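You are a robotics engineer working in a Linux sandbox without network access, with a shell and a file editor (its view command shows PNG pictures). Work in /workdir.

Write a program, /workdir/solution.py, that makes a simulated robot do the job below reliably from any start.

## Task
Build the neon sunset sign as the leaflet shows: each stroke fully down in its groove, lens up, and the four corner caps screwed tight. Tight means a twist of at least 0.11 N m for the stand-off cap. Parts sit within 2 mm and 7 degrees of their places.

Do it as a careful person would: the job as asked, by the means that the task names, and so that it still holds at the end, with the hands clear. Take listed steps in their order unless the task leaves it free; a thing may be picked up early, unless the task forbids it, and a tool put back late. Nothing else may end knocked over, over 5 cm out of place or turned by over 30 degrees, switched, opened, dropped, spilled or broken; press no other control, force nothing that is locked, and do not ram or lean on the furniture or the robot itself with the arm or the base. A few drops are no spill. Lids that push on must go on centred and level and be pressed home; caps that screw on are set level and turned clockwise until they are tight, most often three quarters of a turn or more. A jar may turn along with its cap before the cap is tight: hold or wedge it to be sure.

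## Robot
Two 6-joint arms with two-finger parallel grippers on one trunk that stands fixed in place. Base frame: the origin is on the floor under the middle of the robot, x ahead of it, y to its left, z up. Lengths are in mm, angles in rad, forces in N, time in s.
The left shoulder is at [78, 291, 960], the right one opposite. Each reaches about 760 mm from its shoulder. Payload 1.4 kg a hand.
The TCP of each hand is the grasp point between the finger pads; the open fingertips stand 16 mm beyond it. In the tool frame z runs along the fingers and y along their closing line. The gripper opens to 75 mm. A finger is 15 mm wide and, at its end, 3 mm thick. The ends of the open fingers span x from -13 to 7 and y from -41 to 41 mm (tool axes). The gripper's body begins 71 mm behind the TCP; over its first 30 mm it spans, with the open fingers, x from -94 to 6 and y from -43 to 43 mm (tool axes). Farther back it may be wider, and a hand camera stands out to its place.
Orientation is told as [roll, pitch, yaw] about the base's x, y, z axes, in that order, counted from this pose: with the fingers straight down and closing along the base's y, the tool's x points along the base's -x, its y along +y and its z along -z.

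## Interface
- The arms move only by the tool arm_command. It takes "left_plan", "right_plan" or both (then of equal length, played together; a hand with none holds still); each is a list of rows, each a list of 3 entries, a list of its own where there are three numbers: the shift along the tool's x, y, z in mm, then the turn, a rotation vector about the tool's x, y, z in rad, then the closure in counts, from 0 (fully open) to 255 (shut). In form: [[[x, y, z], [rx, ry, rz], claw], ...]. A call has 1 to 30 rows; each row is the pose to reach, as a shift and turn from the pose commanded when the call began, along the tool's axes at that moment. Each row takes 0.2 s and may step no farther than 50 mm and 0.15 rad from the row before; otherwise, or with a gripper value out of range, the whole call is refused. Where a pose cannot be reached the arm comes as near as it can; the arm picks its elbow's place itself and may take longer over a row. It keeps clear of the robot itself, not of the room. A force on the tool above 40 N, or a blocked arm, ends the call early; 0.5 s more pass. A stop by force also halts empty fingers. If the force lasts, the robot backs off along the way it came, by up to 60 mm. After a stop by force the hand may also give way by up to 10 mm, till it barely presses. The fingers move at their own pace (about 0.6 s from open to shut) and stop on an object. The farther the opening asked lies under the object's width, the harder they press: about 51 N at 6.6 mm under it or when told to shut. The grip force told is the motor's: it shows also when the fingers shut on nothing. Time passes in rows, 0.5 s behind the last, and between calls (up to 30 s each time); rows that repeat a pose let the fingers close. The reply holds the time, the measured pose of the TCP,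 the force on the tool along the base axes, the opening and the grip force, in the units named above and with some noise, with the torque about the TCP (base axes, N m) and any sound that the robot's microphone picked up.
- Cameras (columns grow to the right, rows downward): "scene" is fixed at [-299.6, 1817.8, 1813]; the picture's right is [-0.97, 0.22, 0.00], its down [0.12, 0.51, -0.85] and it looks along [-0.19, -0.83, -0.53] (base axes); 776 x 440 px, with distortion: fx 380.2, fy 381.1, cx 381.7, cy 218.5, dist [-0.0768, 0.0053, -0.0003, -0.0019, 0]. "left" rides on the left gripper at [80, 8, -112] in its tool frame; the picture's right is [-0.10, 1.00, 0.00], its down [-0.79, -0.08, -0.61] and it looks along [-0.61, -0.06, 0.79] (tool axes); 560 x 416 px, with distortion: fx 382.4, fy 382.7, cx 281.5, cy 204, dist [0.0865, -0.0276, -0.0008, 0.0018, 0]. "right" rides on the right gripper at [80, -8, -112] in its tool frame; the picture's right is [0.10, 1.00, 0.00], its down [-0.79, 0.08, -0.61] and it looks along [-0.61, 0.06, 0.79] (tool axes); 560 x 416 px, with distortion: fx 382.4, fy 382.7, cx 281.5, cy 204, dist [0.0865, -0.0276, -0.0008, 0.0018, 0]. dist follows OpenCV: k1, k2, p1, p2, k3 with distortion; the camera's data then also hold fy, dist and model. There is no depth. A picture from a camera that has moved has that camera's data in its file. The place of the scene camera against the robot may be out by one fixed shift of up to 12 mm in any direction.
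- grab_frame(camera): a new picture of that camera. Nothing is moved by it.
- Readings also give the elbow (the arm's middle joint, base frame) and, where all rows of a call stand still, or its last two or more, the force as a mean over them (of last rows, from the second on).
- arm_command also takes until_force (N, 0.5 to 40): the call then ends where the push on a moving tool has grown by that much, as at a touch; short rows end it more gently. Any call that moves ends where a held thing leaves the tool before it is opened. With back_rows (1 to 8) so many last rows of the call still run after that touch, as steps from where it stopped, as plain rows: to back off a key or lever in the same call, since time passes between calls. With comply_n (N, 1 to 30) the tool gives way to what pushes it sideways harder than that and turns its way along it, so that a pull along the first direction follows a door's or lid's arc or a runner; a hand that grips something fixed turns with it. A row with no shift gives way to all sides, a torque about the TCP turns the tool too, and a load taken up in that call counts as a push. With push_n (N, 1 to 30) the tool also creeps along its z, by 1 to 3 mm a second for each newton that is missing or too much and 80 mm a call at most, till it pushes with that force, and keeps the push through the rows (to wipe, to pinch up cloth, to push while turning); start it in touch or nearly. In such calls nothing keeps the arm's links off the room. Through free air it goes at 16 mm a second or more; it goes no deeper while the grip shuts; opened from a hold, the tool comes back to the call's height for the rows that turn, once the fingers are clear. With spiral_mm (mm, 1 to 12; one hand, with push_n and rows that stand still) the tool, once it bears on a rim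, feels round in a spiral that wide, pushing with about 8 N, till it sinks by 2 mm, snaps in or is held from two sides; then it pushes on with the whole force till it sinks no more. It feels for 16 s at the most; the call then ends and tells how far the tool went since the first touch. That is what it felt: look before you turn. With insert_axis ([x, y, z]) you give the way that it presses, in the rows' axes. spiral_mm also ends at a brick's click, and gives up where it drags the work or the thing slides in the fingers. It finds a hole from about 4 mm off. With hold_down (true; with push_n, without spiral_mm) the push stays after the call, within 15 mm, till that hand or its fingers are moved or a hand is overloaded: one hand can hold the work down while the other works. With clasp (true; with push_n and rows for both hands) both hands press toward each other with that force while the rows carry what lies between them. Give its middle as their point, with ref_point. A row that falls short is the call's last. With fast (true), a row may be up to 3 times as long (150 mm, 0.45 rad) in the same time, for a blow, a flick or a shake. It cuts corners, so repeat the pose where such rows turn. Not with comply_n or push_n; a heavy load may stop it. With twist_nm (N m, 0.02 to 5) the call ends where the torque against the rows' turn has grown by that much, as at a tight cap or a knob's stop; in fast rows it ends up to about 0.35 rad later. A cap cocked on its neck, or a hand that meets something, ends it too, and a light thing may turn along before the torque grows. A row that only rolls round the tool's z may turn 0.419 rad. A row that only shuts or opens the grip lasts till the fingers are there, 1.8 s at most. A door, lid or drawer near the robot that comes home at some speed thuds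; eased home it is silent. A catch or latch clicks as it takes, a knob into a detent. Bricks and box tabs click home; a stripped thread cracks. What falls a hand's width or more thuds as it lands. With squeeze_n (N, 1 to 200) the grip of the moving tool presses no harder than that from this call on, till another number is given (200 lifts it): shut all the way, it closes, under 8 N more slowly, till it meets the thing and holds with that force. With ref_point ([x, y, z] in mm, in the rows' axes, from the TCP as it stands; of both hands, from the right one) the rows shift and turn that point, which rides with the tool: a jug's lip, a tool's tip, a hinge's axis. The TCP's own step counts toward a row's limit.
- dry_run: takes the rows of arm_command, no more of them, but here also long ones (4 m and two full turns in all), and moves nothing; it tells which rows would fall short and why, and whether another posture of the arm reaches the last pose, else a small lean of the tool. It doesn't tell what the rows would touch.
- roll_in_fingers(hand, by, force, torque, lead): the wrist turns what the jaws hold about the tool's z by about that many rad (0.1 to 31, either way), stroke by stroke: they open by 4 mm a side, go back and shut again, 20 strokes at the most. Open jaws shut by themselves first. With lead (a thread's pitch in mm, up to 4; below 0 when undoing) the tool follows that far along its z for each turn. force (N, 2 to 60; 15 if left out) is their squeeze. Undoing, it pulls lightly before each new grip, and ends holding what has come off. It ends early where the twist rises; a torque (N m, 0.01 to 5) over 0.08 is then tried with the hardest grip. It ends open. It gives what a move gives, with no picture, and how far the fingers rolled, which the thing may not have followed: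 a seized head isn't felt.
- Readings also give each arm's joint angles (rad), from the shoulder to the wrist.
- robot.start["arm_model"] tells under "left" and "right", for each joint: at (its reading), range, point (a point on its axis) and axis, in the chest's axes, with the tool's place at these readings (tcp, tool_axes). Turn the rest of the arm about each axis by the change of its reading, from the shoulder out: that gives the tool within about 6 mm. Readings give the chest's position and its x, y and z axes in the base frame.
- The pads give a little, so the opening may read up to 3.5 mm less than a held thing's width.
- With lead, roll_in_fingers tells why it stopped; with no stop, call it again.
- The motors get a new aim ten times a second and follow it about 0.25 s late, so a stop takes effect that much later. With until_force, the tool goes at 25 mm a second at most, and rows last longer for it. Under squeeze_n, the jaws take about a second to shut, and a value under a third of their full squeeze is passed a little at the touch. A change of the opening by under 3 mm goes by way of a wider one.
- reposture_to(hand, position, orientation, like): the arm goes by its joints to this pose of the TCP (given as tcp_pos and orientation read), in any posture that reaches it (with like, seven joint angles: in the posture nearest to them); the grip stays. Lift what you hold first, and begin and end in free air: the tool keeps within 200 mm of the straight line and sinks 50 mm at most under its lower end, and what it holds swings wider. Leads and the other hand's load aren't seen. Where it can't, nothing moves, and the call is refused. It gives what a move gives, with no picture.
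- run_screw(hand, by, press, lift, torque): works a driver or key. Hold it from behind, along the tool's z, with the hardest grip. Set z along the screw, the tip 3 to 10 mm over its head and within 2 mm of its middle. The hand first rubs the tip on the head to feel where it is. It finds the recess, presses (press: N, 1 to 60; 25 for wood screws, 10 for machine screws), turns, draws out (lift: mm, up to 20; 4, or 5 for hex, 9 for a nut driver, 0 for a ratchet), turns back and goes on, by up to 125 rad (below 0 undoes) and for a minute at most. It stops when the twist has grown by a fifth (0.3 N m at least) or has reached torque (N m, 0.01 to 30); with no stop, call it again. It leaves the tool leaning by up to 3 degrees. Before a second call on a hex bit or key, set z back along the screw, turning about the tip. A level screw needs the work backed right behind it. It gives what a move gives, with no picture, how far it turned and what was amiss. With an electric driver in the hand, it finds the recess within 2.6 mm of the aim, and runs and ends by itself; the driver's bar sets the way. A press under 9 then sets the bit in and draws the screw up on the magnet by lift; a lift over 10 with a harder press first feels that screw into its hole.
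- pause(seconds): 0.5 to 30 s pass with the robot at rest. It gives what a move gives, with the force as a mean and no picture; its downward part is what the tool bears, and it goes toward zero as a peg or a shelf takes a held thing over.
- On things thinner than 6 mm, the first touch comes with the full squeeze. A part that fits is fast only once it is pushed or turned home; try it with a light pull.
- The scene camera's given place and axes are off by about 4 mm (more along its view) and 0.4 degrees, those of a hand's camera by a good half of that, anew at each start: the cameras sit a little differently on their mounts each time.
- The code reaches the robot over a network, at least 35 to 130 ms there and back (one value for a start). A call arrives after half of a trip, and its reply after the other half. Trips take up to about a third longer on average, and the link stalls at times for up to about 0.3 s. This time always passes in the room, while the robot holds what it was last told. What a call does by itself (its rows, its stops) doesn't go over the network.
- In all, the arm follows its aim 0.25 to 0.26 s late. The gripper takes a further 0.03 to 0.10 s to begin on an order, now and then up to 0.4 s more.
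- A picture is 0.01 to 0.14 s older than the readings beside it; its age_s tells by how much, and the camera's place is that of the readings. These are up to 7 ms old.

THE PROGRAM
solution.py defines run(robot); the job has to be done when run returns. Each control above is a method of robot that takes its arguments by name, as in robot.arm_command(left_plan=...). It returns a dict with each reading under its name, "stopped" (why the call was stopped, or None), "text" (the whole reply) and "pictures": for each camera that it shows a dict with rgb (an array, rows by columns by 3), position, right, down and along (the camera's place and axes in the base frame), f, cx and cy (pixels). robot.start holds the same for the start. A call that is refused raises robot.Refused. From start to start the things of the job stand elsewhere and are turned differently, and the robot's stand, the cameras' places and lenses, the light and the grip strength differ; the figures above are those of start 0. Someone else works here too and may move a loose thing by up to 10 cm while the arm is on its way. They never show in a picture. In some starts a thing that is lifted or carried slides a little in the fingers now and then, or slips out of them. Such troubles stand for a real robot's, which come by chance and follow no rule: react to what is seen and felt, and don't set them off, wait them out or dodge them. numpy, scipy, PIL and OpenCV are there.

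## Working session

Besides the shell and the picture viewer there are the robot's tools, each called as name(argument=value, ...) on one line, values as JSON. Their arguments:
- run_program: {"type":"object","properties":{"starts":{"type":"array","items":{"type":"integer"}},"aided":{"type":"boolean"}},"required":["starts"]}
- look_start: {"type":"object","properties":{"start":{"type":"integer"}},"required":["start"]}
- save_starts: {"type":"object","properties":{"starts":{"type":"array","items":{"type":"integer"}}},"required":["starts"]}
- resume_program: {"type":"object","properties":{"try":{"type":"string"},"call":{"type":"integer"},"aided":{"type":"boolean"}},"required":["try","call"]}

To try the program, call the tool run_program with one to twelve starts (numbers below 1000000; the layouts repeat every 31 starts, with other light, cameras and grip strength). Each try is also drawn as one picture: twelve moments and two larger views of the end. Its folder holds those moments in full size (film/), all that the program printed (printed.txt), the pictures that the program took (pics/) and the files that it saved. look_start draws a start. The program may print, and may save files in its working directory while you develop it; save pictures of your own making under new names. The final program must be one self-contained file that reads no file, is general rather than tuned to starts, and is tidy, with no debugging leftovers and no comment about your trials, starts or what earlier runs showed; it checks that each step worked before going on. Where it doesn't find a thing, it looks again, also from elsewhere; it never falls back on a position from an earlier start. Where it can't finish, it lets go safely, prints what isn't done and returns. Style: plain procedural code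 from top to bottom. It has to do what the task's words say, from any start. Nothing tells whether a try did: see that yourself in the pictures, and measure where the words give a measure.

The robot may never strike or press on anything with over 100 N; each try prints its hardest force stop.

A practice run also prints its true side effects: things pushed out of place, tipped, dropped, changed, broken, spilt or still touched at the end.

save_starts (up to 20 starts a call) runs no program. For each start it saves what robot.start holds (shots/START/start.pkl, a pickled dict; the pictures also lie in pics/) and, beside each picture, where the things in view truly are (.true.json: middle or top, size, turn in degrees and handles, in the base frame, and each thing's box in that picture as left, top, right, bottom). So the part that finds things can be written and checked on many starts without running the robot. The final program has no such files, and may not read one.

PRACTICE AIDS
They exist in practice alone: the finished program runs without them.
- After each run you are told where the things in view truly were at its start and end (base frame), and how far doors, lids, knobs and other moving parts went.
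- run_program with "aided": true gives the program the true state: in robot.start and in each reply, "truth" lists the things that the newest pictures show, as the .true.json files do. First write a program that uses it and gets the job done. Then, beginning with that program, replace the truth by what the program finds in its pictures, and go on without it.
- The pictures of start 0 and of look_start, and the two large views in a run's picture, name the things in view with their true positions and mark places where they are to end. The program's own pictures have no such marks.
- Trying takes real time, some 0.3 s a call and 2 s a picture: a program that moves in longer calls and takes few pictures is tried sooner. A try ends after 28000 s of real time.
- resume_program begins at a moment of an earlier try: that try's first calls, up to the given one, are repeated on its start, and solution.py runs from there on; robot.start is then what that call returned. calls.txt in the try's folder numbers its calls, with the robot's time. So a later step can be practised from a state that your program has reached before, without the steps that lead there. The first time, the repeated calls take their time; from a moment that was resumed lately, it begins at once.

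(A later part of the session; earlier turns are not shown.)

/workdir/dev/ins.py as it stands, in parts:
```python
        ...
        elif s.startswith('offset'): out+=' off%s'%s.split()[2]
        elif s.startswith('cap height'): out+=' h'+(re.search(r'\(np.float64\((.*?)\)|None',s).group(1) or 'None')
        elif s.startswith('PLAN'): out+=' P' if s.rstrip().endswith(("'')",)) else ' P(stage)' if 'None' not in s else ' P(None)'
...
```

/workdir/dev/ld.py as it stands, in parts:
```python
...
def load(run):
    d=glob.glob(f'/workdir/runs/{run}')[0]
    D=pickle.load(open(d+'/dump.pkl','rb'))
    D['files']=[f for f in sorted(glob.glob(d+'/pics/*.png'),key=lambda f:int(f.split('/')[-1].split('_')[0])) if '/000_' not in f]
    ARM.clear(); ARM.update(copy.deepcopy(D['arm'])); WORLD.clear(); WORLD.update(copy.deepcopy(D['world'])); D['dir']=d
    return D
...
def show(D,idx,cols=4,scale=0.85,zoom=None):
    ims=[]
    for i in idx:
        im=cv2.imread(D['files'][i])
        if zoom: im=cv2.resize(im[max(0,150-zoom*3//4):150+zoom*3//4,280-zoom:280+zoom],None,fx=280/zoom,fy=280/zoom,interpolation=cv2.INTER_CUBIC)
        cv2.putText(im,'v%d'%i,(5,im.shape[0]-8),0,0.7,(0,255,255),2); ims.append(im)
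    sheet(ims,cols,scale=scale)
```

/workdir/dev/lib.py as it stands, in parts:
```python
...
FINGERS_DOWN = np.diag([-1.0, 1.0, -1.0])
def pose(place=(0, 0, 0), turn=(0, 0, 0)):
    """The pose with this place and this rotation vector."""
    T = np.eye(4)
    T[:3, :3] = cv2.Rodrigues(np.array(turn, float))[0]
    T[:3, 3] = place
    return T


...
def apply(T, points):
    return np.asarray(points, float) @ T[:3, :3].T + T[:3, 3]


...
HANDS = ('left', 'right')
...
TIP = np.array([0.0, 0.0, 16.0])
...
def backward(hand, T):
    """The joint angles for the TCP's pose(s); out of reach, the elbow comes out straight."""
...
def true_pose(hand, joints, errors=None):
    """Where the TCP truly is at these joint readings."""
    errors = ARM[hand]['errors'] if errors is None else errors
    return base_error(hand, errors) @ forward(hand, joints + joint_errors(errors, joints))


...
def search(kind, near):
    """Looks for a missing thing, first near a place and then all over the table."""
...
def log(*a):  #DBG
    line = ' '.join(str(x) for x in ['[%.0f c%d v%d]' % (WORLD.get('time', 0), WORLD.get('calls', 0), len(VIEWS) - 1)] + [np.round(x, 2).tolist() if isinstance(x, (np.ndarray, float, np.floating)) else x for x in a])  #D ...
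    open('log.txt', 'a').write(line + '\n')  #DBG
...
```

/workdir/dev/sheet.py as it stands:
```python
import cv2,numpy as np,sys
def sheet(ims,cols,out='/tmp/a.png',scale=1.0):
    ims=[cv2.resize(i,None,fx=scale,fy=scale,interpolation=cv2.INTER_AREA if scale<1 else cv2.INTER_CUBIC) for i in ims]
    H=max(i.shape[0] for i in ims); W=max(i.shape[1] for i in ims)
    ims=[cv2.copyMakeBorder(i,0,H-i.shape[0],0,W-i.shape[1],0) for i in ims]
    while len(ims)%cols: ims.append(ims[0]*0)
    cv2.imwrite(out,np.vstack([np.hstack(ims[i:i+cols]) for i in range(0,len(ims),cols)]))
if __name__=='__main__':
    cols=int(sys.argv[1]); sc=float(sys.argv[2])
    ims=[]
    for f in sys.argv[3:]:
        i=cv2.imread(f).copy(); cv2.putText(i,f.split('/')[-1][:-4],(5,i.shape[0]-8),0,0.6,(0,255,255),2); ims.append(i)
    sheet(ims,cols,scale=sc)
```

```bash
cd /workdir/dev; python3 -c "
from ld import *
D=load('018_start12'); show(D,[49,50,51,52,53,54,55,76],4,0.7)"
```

```text
(no output)
```

View /tmp/a.png

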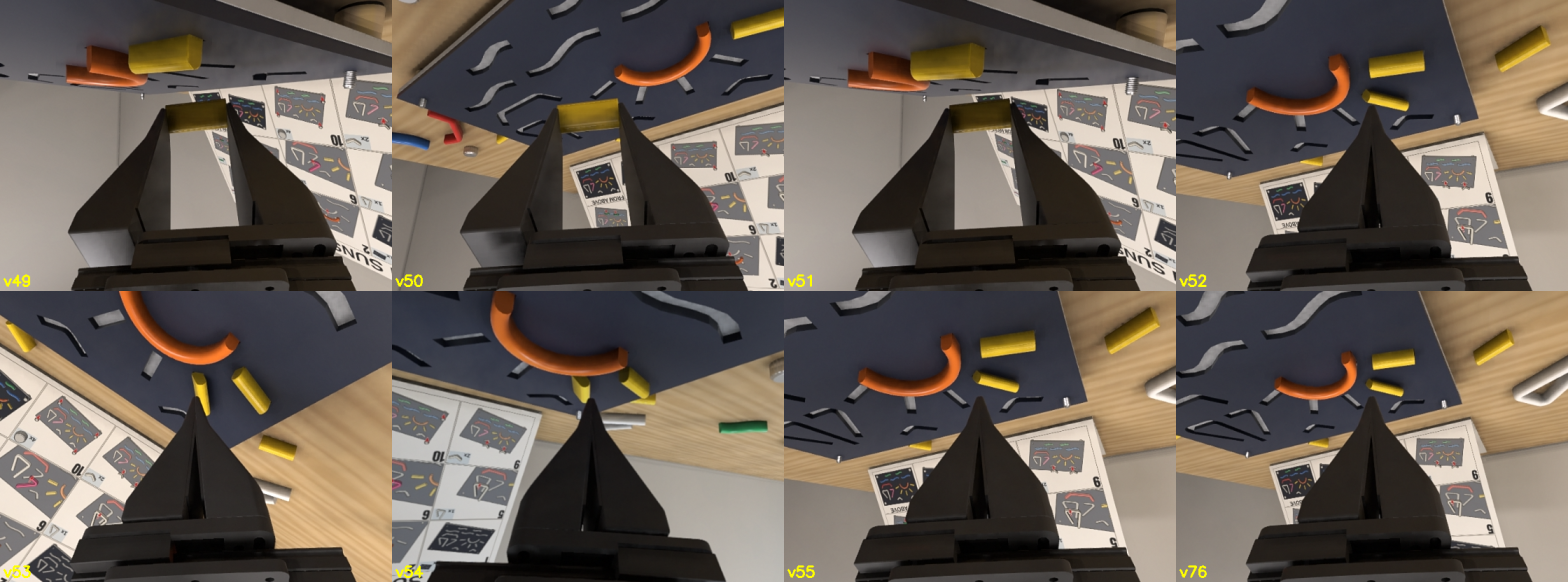

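```bash
cd /workdir/runs; f() { sed -n "/$2/,/$3/p" $1/log.txt | grep -v settle | sed 's/np.float64//g; s/{.*}//' | cut -c1-200 | head -${4:-40}; echo; }; f 018_start17 'v5[5]\]' 'v60\]'; f 018_start17 'GROOVE 9' 'NOT SEATED'; f 018_start28 'GROOVE 1 ' 'NOT SEATED';  f 018_start28 'WAY 14' 'NOT SEATED' 14
```

```text
[271 c170 v55]   refit hull [-3.53, 0.99, 0.77] 0.05 107 0.93 0.38
[272 c172 v56]   refit hull [-0.24, 0.5, 0.34] 0.32 74 0.77 0.56
[275 c174 v56] closed 6.8 57.0 level 741.12 miss [-0.59, -0.76, 0.13]
[275 c175 v57]   grip ([-0.2, -0.0, -0.0], 0.49, 0.94) ([-0.1, -0.1, -0.5], 0.68, 0.64)
[275 c175 v57] WAY 6 52 -1 9 8 0.69 
[277 c176 v57] TEXT stopped in row 7 (left hand): the held thing left the tool; the commanded pose is now the measured one
[277 c176 v57] STOPPED stopped in row 7 (left hand): the held thing left the tool; the commanded pose is now the measured one
[277 c176 v57] DROPPED hull [402.92, 134.44, 755.0] 0.0
[279 c178 v57] SEARCH hull [402.92, 134.44, 755.0]
[284 c182 v58]   take_in hull [('hull', [381.0, 131.0, 740.0], 0.9)]
[284 c182 v58] PLAN hull ('left', 2.6, [381.0, 131.0, 740.0], 'tilt', 22, 'skew', 0, '')
[288 c184 v59]   refit hull [1.34, 0.13, 1.08] 0.37 82 0.73 0.64
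[290 c186 v60]   refit hull [-0.8, -1.83, 0.09] -0.08 50 0.52 0.87

[317 c202 v63] GROOVE 9 long wave
[317 c202 v63] PLAN long wave ('right', 5.1, [401.0, -311.0, 740.0], 'tilt', 50, 'skew', 0, '')
[324 c205 v64]   refit long wave [4.15, 2.36, -0.05] 0.24 30 0.6 0.7
[326 c207 v65]   refit long wave [-1.18, -1.59, 0.5] -1.05 47 0.51 0.92
[329 c209 v65] closed 7.1 57.1 level 740.45 miss [-1.59, -0.82, -1.16]
[329 c210 v66]   grip ([-0.3, -0.0, -0.0], 0.17, 1.32) ([0.2, -0.0, -0.3], 0.17, 1.29)
[329 c210 v66] WAY 9 -20 1 9 14 0.86 
[332 c212 v67]   grip ([-0.0, -0.5, 0.0], 0.27, 1.23) ([-0.4, -0.4, 0.2], 0.31, 1.16)
[332 c212 v67]   board [0.65, 2.12, -0.21] [0.19, 0.14, 0.32] 226 0.63
[332 c212 v67]   joints [0.21, 0.96, 1.17, 0.63, 0.98, -1.18]
[334 c213 v67]   I near [-4.07, -1.37, 3.11] [-14.02, 9.11, 0.1]
[336 c214 v67]   I tap [-3.65, 0.07, -4.9] [-13.7, 9.33, 0.04]
[338 c215 v67]   I along [3.44, 0.38, -3.88] [-14.13, 8.45, 0.34]
[342 c216 v67]   I level [4.16, 1.69, -4.76] [-0.21, -0.21, 0.21]
[345 c217 v67]   I final [0.94, 0.02, -6.63] [0.41, 0.23, -0.1]
[352 c222 v68]   board [1.29, 1.07, -0.23] [-0.13, -0.03, 0.15] 207 0.92
[352 c222 v68]   offset 9 inf (23, 0.27) ('long neon wave', [600.0, -146.0, 779.0], 94.0, 0, [771.0, 786.0])
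[355 c224 v69]   board [0.35, -1.89, 0.28] [0.08, -0.05, -0.25] 365 0.78
[355 c224 v69]   offset 9 4.41 (37, 0.43) ('long neon wave', [600.0, -146.0, 779.0], 94.0, 0, [771.0, 786.0])
[355 c224 v69] NOT SEATED 9

[167 c112 v43] GROOVE 1 ray
[167 c112 v43] PLAN ray ('left', 1.1, [347.0, 273.0, 740.0], 'tilt', 0, 'skew', 0, '')
[170 c114 v44]   refit ray [0.51, 1.39, 0.09] 0.03 49 0.98 0.32
[172 c116 v45]   refit ray [0.49, 0.03, 0.03] -0.26 41 0.82 0.48
[174 c118 v45] closed 7.0 54.3 level 740.12 miss [-0.24, 0.07, 0.75]
[174 c119 v46]   grip ([-0.1, 0.0, -0.0], 0.9, 0.32) ([-0.3, 0.0, -0.0], 0.9, 0.34)
[174 c119 v46] WAY 1 180 -1 9 14 0.76 
[178 c121 v47]   grip ([-0.1, -0.0, -0.0], 0.9, 0.34) ([-0.3, -0.0, -0.0], 0.9, 0.3)
[178 c121 v47]   board [0.24, 0.3, 0.53] [0.08, 0.05, 0.09] 239 0.94
[178 c121 v47]   joints [0.4, 0.79, 1.48, 0.65, 1.72, -1.45]
[180 c122 v47]   I near [-3.17, 0.96, 2.32] [13.99, 9.02, -0.03]
[182 c123 v47]   I tap [-2.99, 0.19, -3.95] [14.04, 9.5, -0.38]
[184 c124 v47]   I along [2.26, 0.77, -4.58] [13.93, 8.95, -0.59]
[188 c125 v47]   I level [2.99, 0.83, -3.99] [0.68, 0.29, -0.46]
[191 c126 v47]   I final [-0.46, -0.25, -5.2] [-0.11, 0.48, -0.24]
[198 c131 v48]   board [1.2, 1.2, 0.39] [-0.06, -0.04, -0.04] 374 0.91
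[198 c131 v48]   offset 1 3.22 (17, 0.37) ('neon ray', [531.0, 174.0, 775.0], 72.0, 24, [766.0, 783.0])
[201 c133 v49]   board [0.36, -0.22, -0.08] [-0.22, 0.04, -0.07] 535 0.9
[201 c133 v49]   offset 1 2.1 (17, 0.36) ('neon ray', [531.0, 174.0, 775.0], 72.0, 24, [766.0, 783.0])
[205 c135 v50]   board [-0.75, -1.71, -0.77] [0.01, 0.01, -0.26] 182 0.91
[205 c135 v50]   offset 1 2.82 (15, 0.32) ('neon ray', [531.0, 174.0, 775.0], 72.0, 24, [766.0, 783.0])
[205 c135 v50] NOT SEATED 1

[458 c291 v95] WAY 14 37 -1 9 14 0.67 
[461 c293 v96]   grip ([-0.1, 0.1, -0.0], 0.22, 1.27) ([-0.3, -0.0, -0.1], 0.19, 1.3)
[461 c293 v96]   board [-0.22, -1.32, -0.53] [0.08, 0.15, -0.17] 275 0.84
[461 c293 v96]   joints [0.29, 1.05, 0.96, 0.66, 1.48, -0.6]
[462 c294 v96]   I near [-2.77, 1.39, 3.64] [14.16, 8.95, 0.25]
[465 c295 v96]   I tap [-4.77, -0.77, -5.02] [13.83, 9.63, 0.04]
[467 c296 v96]   I along [4.11, -0.39, -4.06] [14.02, 7.96, -0.05]
[470 c297 v96]   I level [3.81, -0.51, -0.95] [0.62, -0.53, 0.05]
[474 c298 v96]   I final [1.26, -0.07, -3.25] [0.42, 0.16, 0.0]
[476 c299 v96]   I final [0.26, 0.48, -3.6] [1.03, 0.13, 0.15]
[483 c304 v97]   board [0.09, -1.4, 0.31] [-0.08, -0.07, -0.21] 89 0.96
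[483 c304 v97]   offset 14 5.02 (27, 0.47) ('neon gull', [619.0, 151.0, 777.0], -85.0, 11, [767.0, 787.0])
[486 c306 v98]   board [0.67, 2.03, 0.22] [-0.08, 0.14, 0.32] 321 0.91
[486 c306 v98]   offset 14 4.57 (30, 0.53) ('neon gull', [619.0, 151.0, 777.0], -85.0, 11, [767.0, 787.0])
```

```bash
cd /workdir/dev; cat > rel.py <<'E'
from ld import *
import sys
lib.log=lambda *a:None
def T_of(r,h):
    T=pose(r[h+'_tcp_pos']); T[:3,:3]=Rotation.from_euler('xyz',r[h+'_orientation']).as_matrix()@FINGERS_DOWN; return T
for d in sorted(glob.glob('/workdir/runs/'+sys.argv[1])):
    D=load(d.split('/')[-1]); tr=D['trace']; print(d)
    for i in range(2,len(tr)-1):
        for h in HANDS:
            w0,w1=tr[i-1][1][h+'_width'],tr[i][1][h+'_width']
            if 4<w0<9 and 3<w1-w0<25 and tr[i-1][1][h+'_grasp_force']>20:
                A=T_of(tr[i-2][1],h); P=[T_of(tr[k][1],h) for k in (i-1,i,i+1)]
                tp=lambda T:apply(true_pose(h,backward(h,T)),TIP)
                ya=A[:3,1]; xa=np.cross(ya,[0,0,1])
                f=lambda T:[round(float(x),1) for x in ((tp(T)-tp(A))@xa,(tp(T)-tp(A))@ya,(tp(T)-tp(A))[2])]
                print(' t%4.0f'%tr[i][1]['t'],h[0],'z%.1f'%tp(A)[2],'tilt %2.0f'%math.degrees(math.acos(-A[2,2])),'aim',f(tr[i-2][2][h]),'unloaded',f(P[0]),'open',f(P[1]),'risen',f(P[2]),'w',w1)
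E
python3 rel.py '018_start[12][78]'
```

```text
/workdir/runs/018_start17
 t 124 l z749.3 tilt 50 aim [-2.9, -3.8, -8.6] unloaded [0.1, 0.4, 0.4] open [0.1, 0.3, 0.5] risen [-0.6, -1.8, 40.6] w 18.6
 t 161 r z771.9 tilt 21 aim [-9.2, -17.2, -28.7] unloaded [0.8, 0.5, 1.4] open [1.5, 2.1, 1.5] risen [1.5, -0.4, 38.8] w 13.8
 t 192 r z771.6 tilt 14 aim [-7.3, 13.3, -26.1] unloaded [0.3, 0.1, 1.0] open [0.2, 0.4, 0.7] risen [-1.7, 2.5, 38.1] w 13.0
 t 239 r z769.8 tilt  2 aim [-6.6, 2.4, -25.7] unloaded [-0.0, -0.5, 0.9] open [-0.1, -0.4, 0.9] risen [-1.3, 1.1, 38.0] w 12.9
 t 262 r z748.0 tilt 45 aim [-2.5, -5.0, -15.5] unloaded [-0.9, 0.2, 0.9] open [-0.9, 0.2, 0.9] risen [-3.5, -0.4, 38.4] w 17.5
 t 313 l z770.2 tilt 21 aim [-24.3, -3.8, -31.5] unloaded [1.2, 0.4, 2.5] open [1.3, 0.6, 1.9] risen [0.5, 0.8, 39.2] w 12.8
 t 347 r z773.9 tilt 50 aim [-14.9, 16.0, -39.5] unloaded [0.8, -1.7, 6.3] open [0.1, -3.5, 5.2] risen [2.1, -3.0, 44.9] w 13.1
 t 373 r z749.2 tilt 41 aim [-3.0, 4.8, -14.5] unloaded [0.6, 0.1, 0.8] open [0.5, 0.1, 0.7] risen [0.2, 1.3, 42.7] w 18.7
 t 398 r z774.5 tilt 51 aim [-15.2, 19.6, -40.7] unloaded [3.1, -0.5, 1.5] open [1.3, -1.5, 2.5] risen [0.4, 0.0, 49.5] w 13.6
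 t 432 r z771.2 tilt  7 aim [-6.7, 13.7, -20.3] unloaded [-0.9, -1.7, 0.9] open [0.2, -3.1, 2.3] risen [0.6, -2.2, 43.2] w 13.2
 t 538 r z743.1 tilt  3 aim [-5.0, 0.0, -9.3] unloaded [2.1, 0.2, 2.5] open [2.3, -0.0, 2.5] risen [3.5, -0.5, 45.2] w 18.3
 t 554 l z773.8 tilt  6 aim [-28.2, -12.9, -5.9] unloaded [2.1, 1.6, 0.2] open [2.1, 1.5, 0.2] risen [1.2, 0.6, 39.3] w 23.5
 t 573 r z773.8 tilt  6 aim [-25.9, -0.0, -3.5] unloaded [1.0, -0.1, -0.4] open [1.3, -0.2, 0.1] risen [3.0, 0.2, 41.7] w 23.3
/workdir/runs/018_start28
 t 127 l z753.0 tilt 51 aim [-2.9, -2.2, -9.8] unloaded [1.0, -0.6, 0.8] open [0.6, -0.4, 0.7] risen [1.2, -2.8, 40.3] w 17.9
 t 164 l z773.2 tilt 14 aim [-15.9, 1.1, -20.3] unloaded [0.6, 0.3, 1.1] open [0.1, 0.2, 0.6] risen [-1.8, -0.5, 40.0] w 13.7
 t 193 l z769.9 tilt  2 aim [3.9, -12.6, -25.7] unloaded [1.2, 2.8, 5.5] open [-0.7, -0.5, 1.9] risen [-0.6, -2.1, 39.2] w 12.9
 t 247 l z745.7 tilt  2 aim [1.0, 0.8, -9.3] unloaded [-0.6, -0.2, 0.5] open [-0.8, -0.2, 0.5] risen [-1.2, 0.7, 39.1] w 17.7
 t 274 l z770.1 tilt  1 aim [4.3, -11.3, -24.3] unloaded [-1.3, 1.4, 1.8] open [-0.6, 1.3, 1.7] risen [-0.9, -1.4, 39.5] w 12.8
 t 307 l z773.1 tilt 28 aim [-16.3, 16.9, -33.8] unloaded [0.5, -0.6, 1.2] open [0.6, 0.6, 1.8] risen [0.3, 0.3, 37.2] w 12.8
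 t 336 r z751.0 tilt 44 aim [-3.5, -1.9, -6.9] unloaded [-0.0, -0.3, 0.3] open [-0.5, -0.1, 0.1] risen [0.4, -3.3, 38.8] w 17.9
 t 364 r z770.5 tilt 16 aim [-4.5, 14.9, -23.4] unloaded [0.9, -0.7, 1.6] open [0.2, -0.3, 1.0] risen [-1.3, 2.4, 37.7] w 12.8
 t 402 l z771.3 tilt  8 aim [-4.4, -7.9, -19.3] unloaded [0.2, 0.7, 1.6] open [-0.6, 0.2, 1.3] risen [-0.9, -1.8, 40.3] w 13.1
 t 423 l z744.6 tilt  7 aim [-1.9, -0.8, -8.0] unloaded [0.1, 0.1, 0.4] open [0.1, 0.1, 0.4] risen [0.5, -0.8, 38.1] w 18.4
 t 448 l z746.0 tilt  8 aim [-1.7, 3.2, -8.2] unloaded [-0.1, -0.5, 0.4] open [-0.2, -0.6, 0.3] risen [-2.7, -0.2, 39.4] w 17.8
 t 479 l z772.8 tilt 35 aim [-28.5, -15.5, -44.1] unloaded [1.6, -0.1, 2.5] open [1.3, 0.3, 2.7] risen [-0.7, -1.2, 38.0] w 13.4
 t 514 l z750.3 tilt 29 aim [-0.9, 7.1, -15.1] unloaded [-0.4, 0.2, 1.6] open [-0.6, 0.1, 1.6] risen [0.1, 0.3, 39.8] w 18.2
 t 541 l z773.3 tilt 36 aim [-30.2, -15.9, -43.9] unloaded [1.4, 0.4, 2.5] open [0.8, -0.2, 2.2] risen [-1.4, -2.9, 37.6] w 13.1
 t 568 r z746.8 tilt 12 aim [-2.1, -1.0, -9.1] unloaded [0.0, 1.0, 0.6] open [0.0, 0.3, 0.3] risen [-0.0, 0.3, 39.5] w 17.6
 t 619 r z772.8 tilt  7 aim [-30.0, 14.1, -6.2] unloaded [2.1, -1.9, 0.5] open [1.9, -2.0, 0.5] risen [1.6, -0.6, 40.3] w 23.0
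 t 641 l z773.1 tilt  4 aim [-20.9, 0.6, 1.9] unloaded [1.1, 0.4, -0.3] open [0.7, 0.6, -0.4] risen [-0.7, -0.7, 39.7] w 23.0
```

```bash
cd /workdir/dev; python3 -c "
from ld import *
D=load('018_start17'); show(D,[64,65,66,67,68,69],3,0.8)"
```

```text
(no output)
```

View /tmp/a.png

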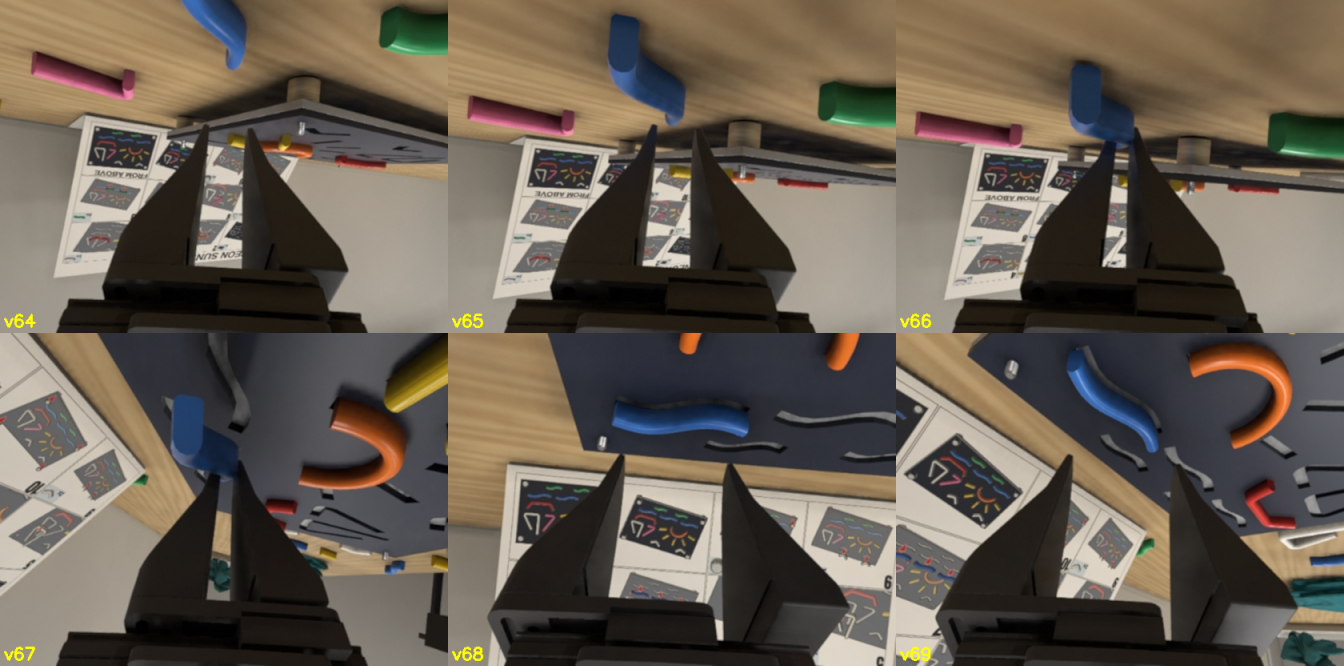

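```bash
cd /workdir/runs; f() { sed -n "/$2/,/$3/p" $1/log.txt | grep -v settle | sed 's/np.float64//g; s/{.*}//' | cut -c1-220 | head -${4:-40}; echo; }; f 018_start23 'GROOVE 2' 'GROOVE 6' 45; f 018_start28 'GROOVE 0' 'WAY' 30; cd ../dev;  python3 -c "
from ld import *
D=load('018_start23'); show(D,[40,41,42,43,47,48,49,52],4,0.7)"
```

```text
[172 c103 v39] GROOVE 2 ray
[172 c103 v39] PLAN ray ('right', 1.3, [315.0, -483.0, 740.0], 'tilt', 15, 'skew', 0, '')
[177 c105 v40]   take_in ray [('ray', [306.0, -482.0, 740.0], 0.88)]
[177 c105 v40] PLAN ray ('right', 1.3, [306.0, -482.0, 740.0], 'tilt', 15, 'skew', 0, '')
[179 c107 v41]   take_in ray [('fallen ray', [265.0, -470.0, 740.0], 0.87)]
[180 c109 v42]   fallen 1.12 [(0.6393558612289522), (0.42339931002076137)] ('neon ray', [263.0, -477.0, 744.0], 108.0, 90, [740.0, 748.0])
[183 c111 v43]   fallen 1.14 [(0.31413926675929205), (0.2364316252959547)] ('neon ray', [263.0, -477.0, 744.0], 108.0, 90, [740.0, 748.0])
[183 c111 v43] STAND UP left [inf, inf, inf, inf]
[183 c111 v43] PLAN jib ('right', 3.9, [528.0, -353.0, 740.0], 'tilt', 35, 'skew', 0, '')
[186 c113 v44]   refit jib [0.14, 0.15, 1.5] -0.09 81 0.8 0.49
[188 c115 v45]   refit jib [-0.27, 0.72, 0.17] -0.07 80 0.83 0.59
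[191 c117 v45] closed 6.6 56.2 level 741.68 miss [0.04, 0.6, 0.12]
[191 c118 v46]   grip ([0.1, 0.2, 0.0], 0.64, 0.67) ([0.2, 0.2, 0.0], 0.82, 0.53)
[191 c118 v46] RAKE fallen ray [266.14, -468.71] [267.88, -496.78, 743.0]
[196 c120 v47]   grip ([0.1, 0.2, 0.0], 0.87, 0.47) ([0.2, 0.2, 0.1], 0.96, 0.37)
[196 c120 v47]   refit fallen ray [-2.83, -0.06, -0.56] 0.01 42 0.84 0.44
[201 c123 v48] TEXT right hand out of reach, approached as far as the arm can: row 9 (row 9: the arm would meet the robot's body; short by 11.0 mm and 0.0 rad)
[201 c123 v48] STOPPED None
[211 c130 v50]   grip ([0.1, 0.3, 0.0], 0.78, 0.57) ([0.3, 0.3, 0.1], 0.84, 0.51)
[213 c131 v50] DOWN jib [-0.64, -0.61, 0.31]
[216 c134 v50] SEARCH fallen ray [216.88, -430.76, 740.5]
[222 c136 v51]   take_in fallen ray [('fallen ray', [234.0, -442.0, 740.0], 0.85)]
[226 c138 v52]   fallen 1.01 [(0.23151097753880848), (0.32313367087793887)] ('neon ray', [234.0, -449.0, 744.0], 112.0, 90, [740.0, 748.0])
[233 c141 v53]   fallen 1.21 [(0.38933253250163824), (0.5251393107981877)] ('neon ray', [234.0, -449.0, 744.0], 112.0, 90, [740.0, 748.0])
[238 c143 v54]   fallen 0.91 [(0.3957487340482559), (0.6004234024908771)] ('neon ray', [234.0, -449.0, 744.0], 112.0, 90, [740.0, 748.0])
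[238 c143 v54] STAND UP left [inf, inf, inf, inf]
[242 c145 v55]   locate (610, 0.98, [420.6, -82.0, 770.5], -92.4, 0.1) [([428.0, -93.0], -94.0)]
[242 c145 v55] ARRANGE [420.56, -82.0] -92.43 [420.56, -82.0] -92.43
[242 c145 v55] GROOVE 6 hull

[93 c64 v29] GROOVE 0 sun
[93 c64 v29] PLAN sun ('left', 3.6, [713.0, 410.0, 740.0], 'tilt', 41, 'skew', 0, '')
[104 c66 v30]   refit sun [14.31, 0.65, -0.19] -0.01 96 0.86 0.46
[104 c66 v30] PLAN sun ('left', 4.0, [727.0, 410.0, 740.0], 'tilt', 46, 'skew', 0, '')
[106 c68 v31]   refit sun [16.6, -3.8, 0.02] 11.81 7 0.06 1.42
[106 c68 v31]   take_in sun []
[106 c68 v31] SEARCH sun [727.43, 410.44, 739.81]
[108 c70 v32]   take_in sun []
[111 c72 v33]   take_in sun [('sun', [771.0, 413.0, 740.0], 0.87)]
[111 c72 v33] PLAN sun ('left', 10.6, [771.0, 413.0, 740.0], 'tilt', 50, 'skew', 4, [436.0, 352.0])
[114 c74 v34]   refit sun [0.07, -2.21, 0.5] -0.3 90 0.78 0.53
[116 c76 v35]   refit sun [-0.71, 0.02, -0.87] 0.12 67 0.61 0.77
[118 c78 v35] closed 6.9 54.2 level 739.63 miss [-0.73, -0.32, -2.51]
[118 c79 v36]   grip None ([-8.1, -0.1, -0.5], 0.3, 1.17)
[123 c81 v37]   grip None ([-7.0, -0.0, -0.3], 0.35, 1.14)
[124 c82 v37] DOWN sun [-0.62, -0.34, 1.22]
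[128 c85 v37] PLAN sun ('left', 2.1, [435.0, 352.0, 740.0], 'tilt', 15, 'skew', 0, '')
[130 c87 v38]   refit sun [-3.2, -6.31, 0.27] -17.39 85 0.79 0.57
[130 c87 v38] PLAN sun ('left', 2.1, [432.0, 345.0, 740.0], 'tilt', 15, 'skew', 0, '')
[132 c89 v39]   refit sun [-0.28, -0.98, 0.51] -2.56 104 0.97 0.37
[134 c91 v40]   refit sun [0.15, 0.58, 0.37] 0.24 78 0.82 0.52
[136 c93 v40] closed 7.5 53.9 level 741.15 miss [-1.53, 0.74, -1.29]
[136 c94 v41]   grip ([0.0, -0.1, -0.0], 0.79, 0.61) ([0.2, -0.1, -0.3], 0.79, 0.59)
[136 c94 v41] WAY 0 -92 -1 9 0 0.46 
```

View /tmp/a.png

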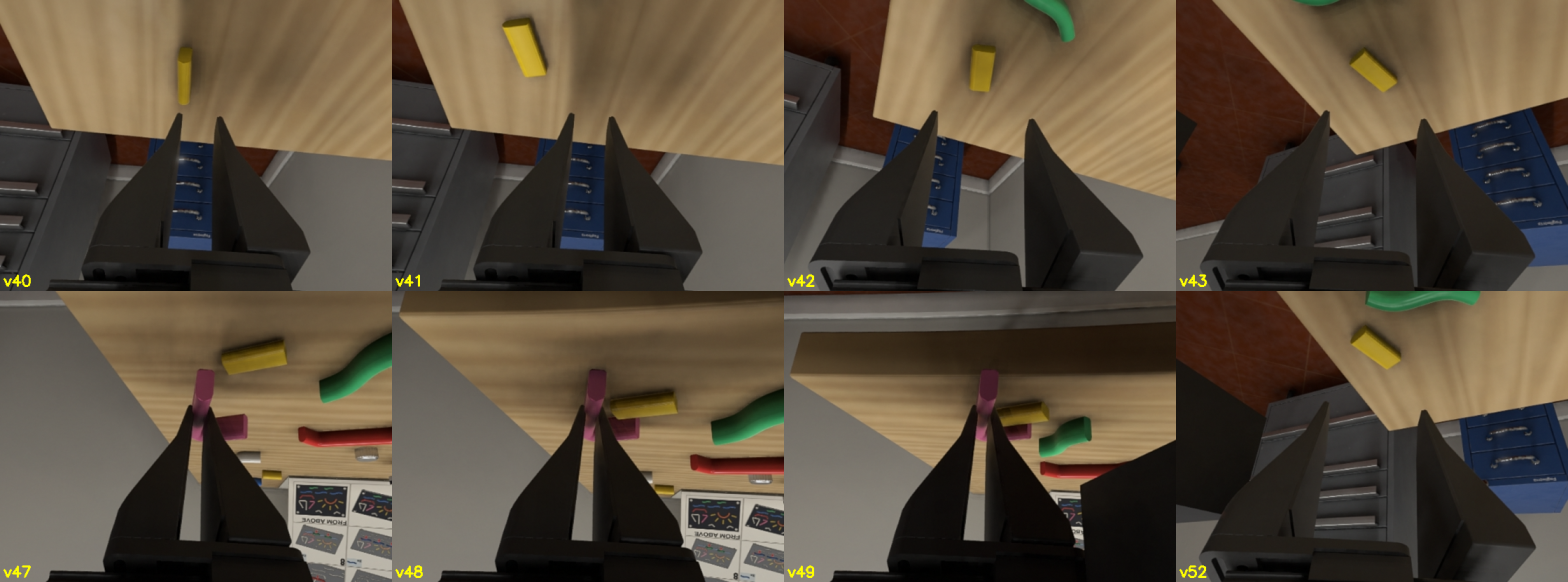

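```bash
cd /workdir/dev; cat moved.py; for r in 016 017 018; do python3 moved.py $r 2>&1 | cut -c1-200 | head -40; done
```

```text
from ld import *
import sys
for d in sorted(glob.glob('/workdir/runs/%s_start*'%sys.argv[1])):
    D=load(d.split('/')[-1]); seen=[]; s=d.split('start')[1]
    vt={}
    for l in open(d+'/log.txt'):
        m=re.match(r'\[(\d+) c\d+ v(\d+)',l)
        if m: vt.setdefault(int(m.group(2)),m.group(1))
    downs=[]
    for i,v in enumerate(D['views']):
        ARM.update(v['state']['arm']); tip=apply(true_pose(v['hand'],v['joints']),TIP)
        for t in v['truth'] or []:
            c=np.array(t['centre'])
            if 'neon' in t['name'] and c[2]>765 or 'cap' in t['name'] and c[2]>765: continue
            if 'neon' in t['name'] or 'cap' in t['name']:
                if ARM[v['hand']]['held'] and norm(c-tip)<60 and KN[t['name']]==ARM[v['hand']]['held']['kind']: seen.append((t['name'],c)); continue
            if not any(n==t['name'] and norm(c-p)<7 for n,p in seen):
                if i>30 :
                    th=[x for x in v['state']['world']['things'] if x['kind']==KN.get(t['name']) and norm(x['pose'][:2,3]-c[:2])<14]
                    if not th: print(s,'v%d t%s'%(i,vt.get(i)),t['name'],t['centre'],t.get('yaw'),'tilt',t.get('tilt'),'tip',tip.round())
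                seen.append((t['name'],c))
0 v31 t106 neon sun [528.0, 247.0, 748.0] 121.0 tilt 0 tip [485. 300. 763.]
0 v112 t615 grooved backboard [467.0, 30.0, 760.0] -104.0 tilt 0 tip [ 427. -121.  797.]
0 v161 t1071 grooved backboard [475.0, 33.0, 760.0] -106.0 tilt 0 tip [612. 152. 808.]
2 v41 t185 neon ray [471.0, 240.0, 748.0] 82.0 tilt 0 tip [460. 232. 789.]
2 v82 t478 neon hull [283.0, 68.0, 748.0] -120.0 tilt 0 tip [258.  64. 790.]
2 v102 t606 neon mainsail [284.0, 66.0, 748.0] -18.0 tilt 0 tip [246.  75. 790.]
2 v121 t718 neon mainsail [283.0, 85.0, 748.0] -21.0 tilt 0 tip [247. 104. 792.]
2 v157 t938 long neon wave [285.0, -54.0, 748.0] 60.0 tilt 0 tip [265. -56. 787.]
2 v163 t994 long neon wave [286.0, 42.0, 748.0] -60.0 tilt 0 tip [270.  41. 790.]
2 v192 t1189 neon gull [284.0, 39.0, 748.0] -20.0 tilt 0 tip [258.  42. 790.]
2 v205 t1254 stand-off cap [611.0, 136.0, 747.0] 76.0 tilt 0 tip [607. 118. 820.]
2 v219 t1323 stand-off cap [617.0, -173.0, 747.0] -38.0 tilt 0 tip [ 587. -182.  804.]
5 v34 t126 neon sun [498.0, 199.0, 748.0] 62.0 tilt 0 tip [492. 191. 788.]
5 v74 t388 grooved backboard [376.0, -53.0, 760.0] -86.0 tilt 0 tip [427. 178. 778.]
5 v74 t388 neon mainsail [517.0, 364.0, 748.0] -74.0 tilt 0 tip [427. 178. 778.]
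5 v74 t388 short neon wave [521.0, 423.0, 748.0] -60.0 tilt 0 tip [427. 178. 778.]
5 v74 t388 leaflet [613.0, 305.0, 873.0] -135.0 tilt 0 tip [427. 178. 778.]
5 v75 t403 leaflet [624.0, 297.0, 873.0] -132.0 tilt 0 tip [434. 185. 794.]
5 v76 t404 leaflet [636.0, 291.0, 873.0] -129.0 tilt 0 tip [453. 172. 794.]
5 v80 t416 leaflet [652.0, 286.0, 873.0] -126.0 tilt 0 tip [470. 151. 775.]
5 v81 t429 neon hull [471.0, 155.0, 750.0] 0.0 tilt 4 tip [422. 152. 790.]
5 v81 t429 leaflet [661.0, 281.0, 873.0] -124.0 tilt 0 tip [422. 152. 790.]
5 v84 t436 leaflet [670.0, 276.0, 873.0] -121.0 tilt 0 tip [495. 129. 772.]
5 v85 t448 leaflet [676.0, 271.0, 873.0] -119.0 tilt 0 tip [450. 139. 788.]
5 v100 t516 neon hull [535.0, 137.0, 750.0] -4.0 tilt 3 tip [654. 236. 815.]
5 v100 t516 leaflet [727.0, 287.0, 873.0] -114.0 tilt 0 tip [654. 236. 815.]
5 v109 t548 neon hull [544.0, 131.0, 749.0] -9.0 tilt 3 tip [ 416. -167.  793.]
6 v50 t249 neon ray [573.0, 312.0, 744.0] 94.0 tilt 91 tip [523. 305. 792.]
6 v52 t256 neon ray [625.0, 311.0, 744.0] 114.0 tilt 90 tip [488. 268. 849.]
6 v185 t1106 grooved backboard [532.0, -101.0, 760.0] -85.0 tilt 0 tip [ 612. -263.  804.]
7 v94 t536 long neon wave [365.0, 185.0, 748.0] 6.0 tilt 0 tip [416. 181. 789.]
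7 v95 t544 long neon wave [335.0, 182.0, 748.0] 8.0 tilt 0 tip [377. 182. 793.]
0 v40 t179 neon gull [332.0, 88.0, 748.0] 30.0 tilt 0 tip [333.  45. 791.]
0 v41 t183 neon gull [348.0, 127.0, 748.0] 49.0 tilt 0 tip [291.  66. 858.]
2 v46 t261 grooved backboard [488.0, -8.0, 760.0] -94.0 tilt 0 tip [445. 289. 754.]
2 v47 t269 neon gull [450.0, 290.0, 748.0] 38.0 tilt 0 tip [423. 270. 789.]
12 v44 t203 neon ray [372.0, -65.0, 748.0] -81.0 tilt 0 tip [386. -60. 793.]
12 v175 t857 stand-off cap [487.0, -326.0, 747.0] 49.0 tilt 0 tip [404. 135. 789.]
12 v180 t889 grooved backboard [536.0, -24.0, 760.0] -84.0 tilt 0 tip [474.  21. 874.]
12 v182 t909 grooved backboard [489.0, -26.0, 760.0] -96.0 tilt 0 tip [440. -47. 886.]
12 v184 t931 grooved backboard [473.0, -23.0, 760.0] -91.0 tilt 0 tip [427.  18. 890.]
17 v58 t284 neon hull [377.0, 131.0, 748.0] -175.0 tilt 0 tip [367. 144. 871.]
17 v108 t558 grooved backboard [475.0, -32.0, 760.0] 104.0 tilt 0 tip [424.   5. 889.]
17 v110 t577 grooved backboard [425.0, -50.0, 760.0] 92.0 tilt 0 tip [394. -65. 897.]
23 v40 t177 neon ray [288.0, -484.0, 748.0] 105.0 tilt 9 tip [ 315. -478.  789.]
23 v41 t179 neon ray [263.0, -477.0, 744.0] 108.0 tilt 90 tip [ 306. -477.  789.]
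23 v49 tNone neon ray [234.0, -450.0, 744.0] 113.0 tilt 90 tip [ 219. -463.  750.]
23 v51 t222 neon jib [353.0, 177.0, 748.0] 179.0 tilt 0 tip [ 210. -416.  858.]
28 v31 t106 neon sun [768.0, 409.0, 748.0] 13.0 tilt 0 tip [721. 427. 796.]
28 v35 t116 folded teal t-shirt [514.0, 689.0, 750.0] -91.0 tilt 0 tip [742. 406. 766.]
28 v42 t140 leaflet [819.0, 128.0, 873.0] -87.0 tilt 0 tip [525. 142. 794.]
28 v87 t428 neon gull [480.0, 288.0, 748.0] 149.0 tilt 0 tip [491. 308. 792.]
28 v125 t623 grooved backboard [480.0, 14.0, 760.0] -99.0 tilt 0 tip [429. -16. 888.]
28 v127 t644 grooved backboard [431.0, 27.0, 760.0] -88.0 tilt 0 tip [396.  49. 896.]
```

```bash
cd /workdir/runs; python3 - <<'E'
import re,glob,json
for f in sorted(glob.glob('018_*/log.txt')):
    o=''
    for l in open(f):
        m=re.search(r'\]\s+(WAY \d+|I \w+|offset|joints)(.*)',l)
        if not m: continue
        k,s=m.groups()
        if k.startswith('WAY'): 
            if o: print(o)
            o=f[4:11]+' '+k+' r'+s.split()[3]
        elif k=='joints': o+=' el%.2f'%json.loads(s)[2]
        elif k=='offset': o+=' | '+s.split()[1]+' '+s[s.rfind('],',0,-8)-12:].strip()[-22:] if '|' not in o else ''
        elif k!='I near': p=json.loads(re.search(r'\[.*?\]',s).group()); o+=' %s(%.1f %.1f %.1f)'%(k[2],*p)
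    print(o)
E
```

```text
start12 WAY 0 r8 el1.48 t(-4.5 -1.3 -3.0) a(-0.3 2.0 -2.4) l(3.5 1.0 -2.9) f(2.0 0.2 -3.2) | 1.14 .0, 0, [766.0, 781.0])
start12 WAY 1 r14 el1.59 t(-2.6 0.5 -2.9) a(3.7 -0.3 -2.6) l(4.1 0.9 -4.4) f(0.1 1.4 -5.1) | 0.66 .0, 0, [766.0, 781.0])
start12 WAY 2 r8 el1.12 t(-3.9 1.0 -2.4) t(-3.2 -1.0 -3.1) a(7.0 0.8 -1.2) l(22.4 7.7 -0.2) f(-1.6 -0.2 -4.2) | inf 0, 41, [767.0, 783.0])
start17 WAY 0 r14 el0.99 t(-2.9 0.3 -4.9) a(3.3 0.4 -4.0) l(1.2 2.0 -4.3) f(-0.4 1.1 -4.6) | 0.69 .0, 0, [766.0, 781.0])
start17 WAY 1 r0 el1.20 t(-3.1 -0.7 -4.3) a(3.1 0.7 -4.1) l(4.2 1.3 -4.1) f(0.0 -0.2 -3.8) | 0.83 .0, 0, [766.0, 781.0])
start17 WAY 2 r0 el1.24 t(-2.2 0.6 -5.7) a(1.5 1.7 -5.0) l(2.0 2.5 -4.6) f(-0.3 0.0 -5.6) | 0.47 .0, 0, [766.0, 781.0])
start17 WAY 6 r8
start17 WAY 6 r8 el1.37 t(-0.3 -0.1 -4.3) a(0.9 -0.2 -4.2) l(2.1 2.6 -4.1) f(0.8 1.5 -5.1) | 1.12 .0, 0, [766.0, 781.0])
start17 WAY 9 r14 el1.17 t(-3.6 0.1 -4.9) a(3.4 0.4 -3.9) l(4.2 1.7 -4.8) f(0.9 0.0 -6.6) | inf .0, 0, [771.0, 786.0])
start17 WAY 9 r14 el1.02 t(-2.8 0.1 -3.6) a(0.5 0.8 -4.4) l(5.6 1.9 -4.2) f(2.5 -3.8 -5.1) | 1.75 .0, 0, [766.0, 781.0])
start17 WAY 14 r14 el1.31 t(-3.9 -0.6 -3.8) a(2.8 -0.9 -4.7) l(3.7 1.9 -4.7) f(0.8 -0.6 -5.2) | 0.6 .0, 0, [766.0, 781.0])
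start23 WAY 0 r14 el1.59 t(-1.9 -1.6 -5.3) a(0.9 1.6 -5.0) l(1.0 1.8 -6.0) f(-0.4 1.3 -5.8) | 0.67 .0, 0, [766.0, 781.0])
start23 WAY 1 r14 el1.07 t(-2.9 -1.6 -4.7) a(2.4 -1.0 -5.8) l(2.4 1.2 -5.2) f(0.1 -0.7 -5.6) | 0.48 .0, 0, [766.0, 781.0])
start23 WAY 6 r8 el1.62 t(-2.3 0.2 -5.7) a(1.2 1.7 -5.7) l(0.7 1.8 -5.5) f(-0.7 2.3 -5.5) | 0.68 .0, 0, [766.0, 781.0])
start23 WAY 9 r14 el1.79 t(-2.0 -1.2 -5.4) a(2.9 -1.1 -6.3) l(3.2 1.4 -4.7) f(-0.1 -0.3 -5.2) | 1.03 .0, 0, [766.0, 781.0])
start23 WAY 14 r14 el1.16 t(-4.1 -0.9 -6.0) a(4.8 -0.3 -6.1) l(3.7 2.2 -4.6) f(2.8 -0.8 -7.4) | 0.6 .0, 0, [766.0, 781.0])
start28 WAY 0 r0 el1.50 t(-2.0 -0.5 -1.7) t(-2.6 0.2 -1.1) t(-0.8 -1.5 -3.8) a(1.9 0.4 -3.5) l(3.9 0.5 -4.0) f(0.9 -1.4 -4.4) | 1.26 .0, 0, [766.0, 781.0])
start28 WAY 1 r14 el1.48 t(-3.0 0.2 -4.0) a(2.3 0.8 -4.6) l(3.0 0.8 -4.0) f(-0.5 -0.2 -5.2) | 3.22 0, 24, [766.0, 783.0])
start28 WAY 1 r14 el1.49 t(-1.7 0.2 -4.8) a(2.5 0.5 -4.8) l(3.1 0.6 -4.3) f(-0.3 -0.6 -5.5) | 0.37 .0, 0, [766.0, 781.0])
start28 WAY 2 r0 el1.26 t(-2.7 -1.1 -4.6) a(0.6 0.0 -4.6) l(1.9 0.8 -3.8) f(-1.5 -1.0 -3.7) | 0.66 .0, 0, [766.0, 781.0])
start28 WAY 6 r14 el1.33 t(-2.6 0.5 -4.5) a(4.2 0.7 -3.7) l(4.5 0.1 -5.0) f(1.6 0.1 -5.7) | 0.49 .0, 0, [766.0, 781.0])
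start28 WAY 9 r14 el1.78 t(-3.1 -0.5 -5.0) a(3.9 -1.2 -5.4) l(4.7 1.2 -5.1) f(1.0 0.5 -5.9) | 0.58 .0, 0, [766.0, 781.0])
start28 WAY 14 r14 el0.96 t(-4.8 -0.8 -5.0) a(4.1 -0.4 -4.1) l(3.8 -0.5 -0.9) f(1.3 -0.1 -3.2) f(0.3 0.5 -3.6) | 5.02 0, 11, [767.0, 787.0])
start28 WAY 14 r14 el0.99 t(-3.6 -0.2 -5.2) a(4.8 -0.3 -5.1) l(4.1 1.0 -3.0) f(1.4 1.8 -4.3) | 0.76 .0, 0, [766.0, 781.0])
```

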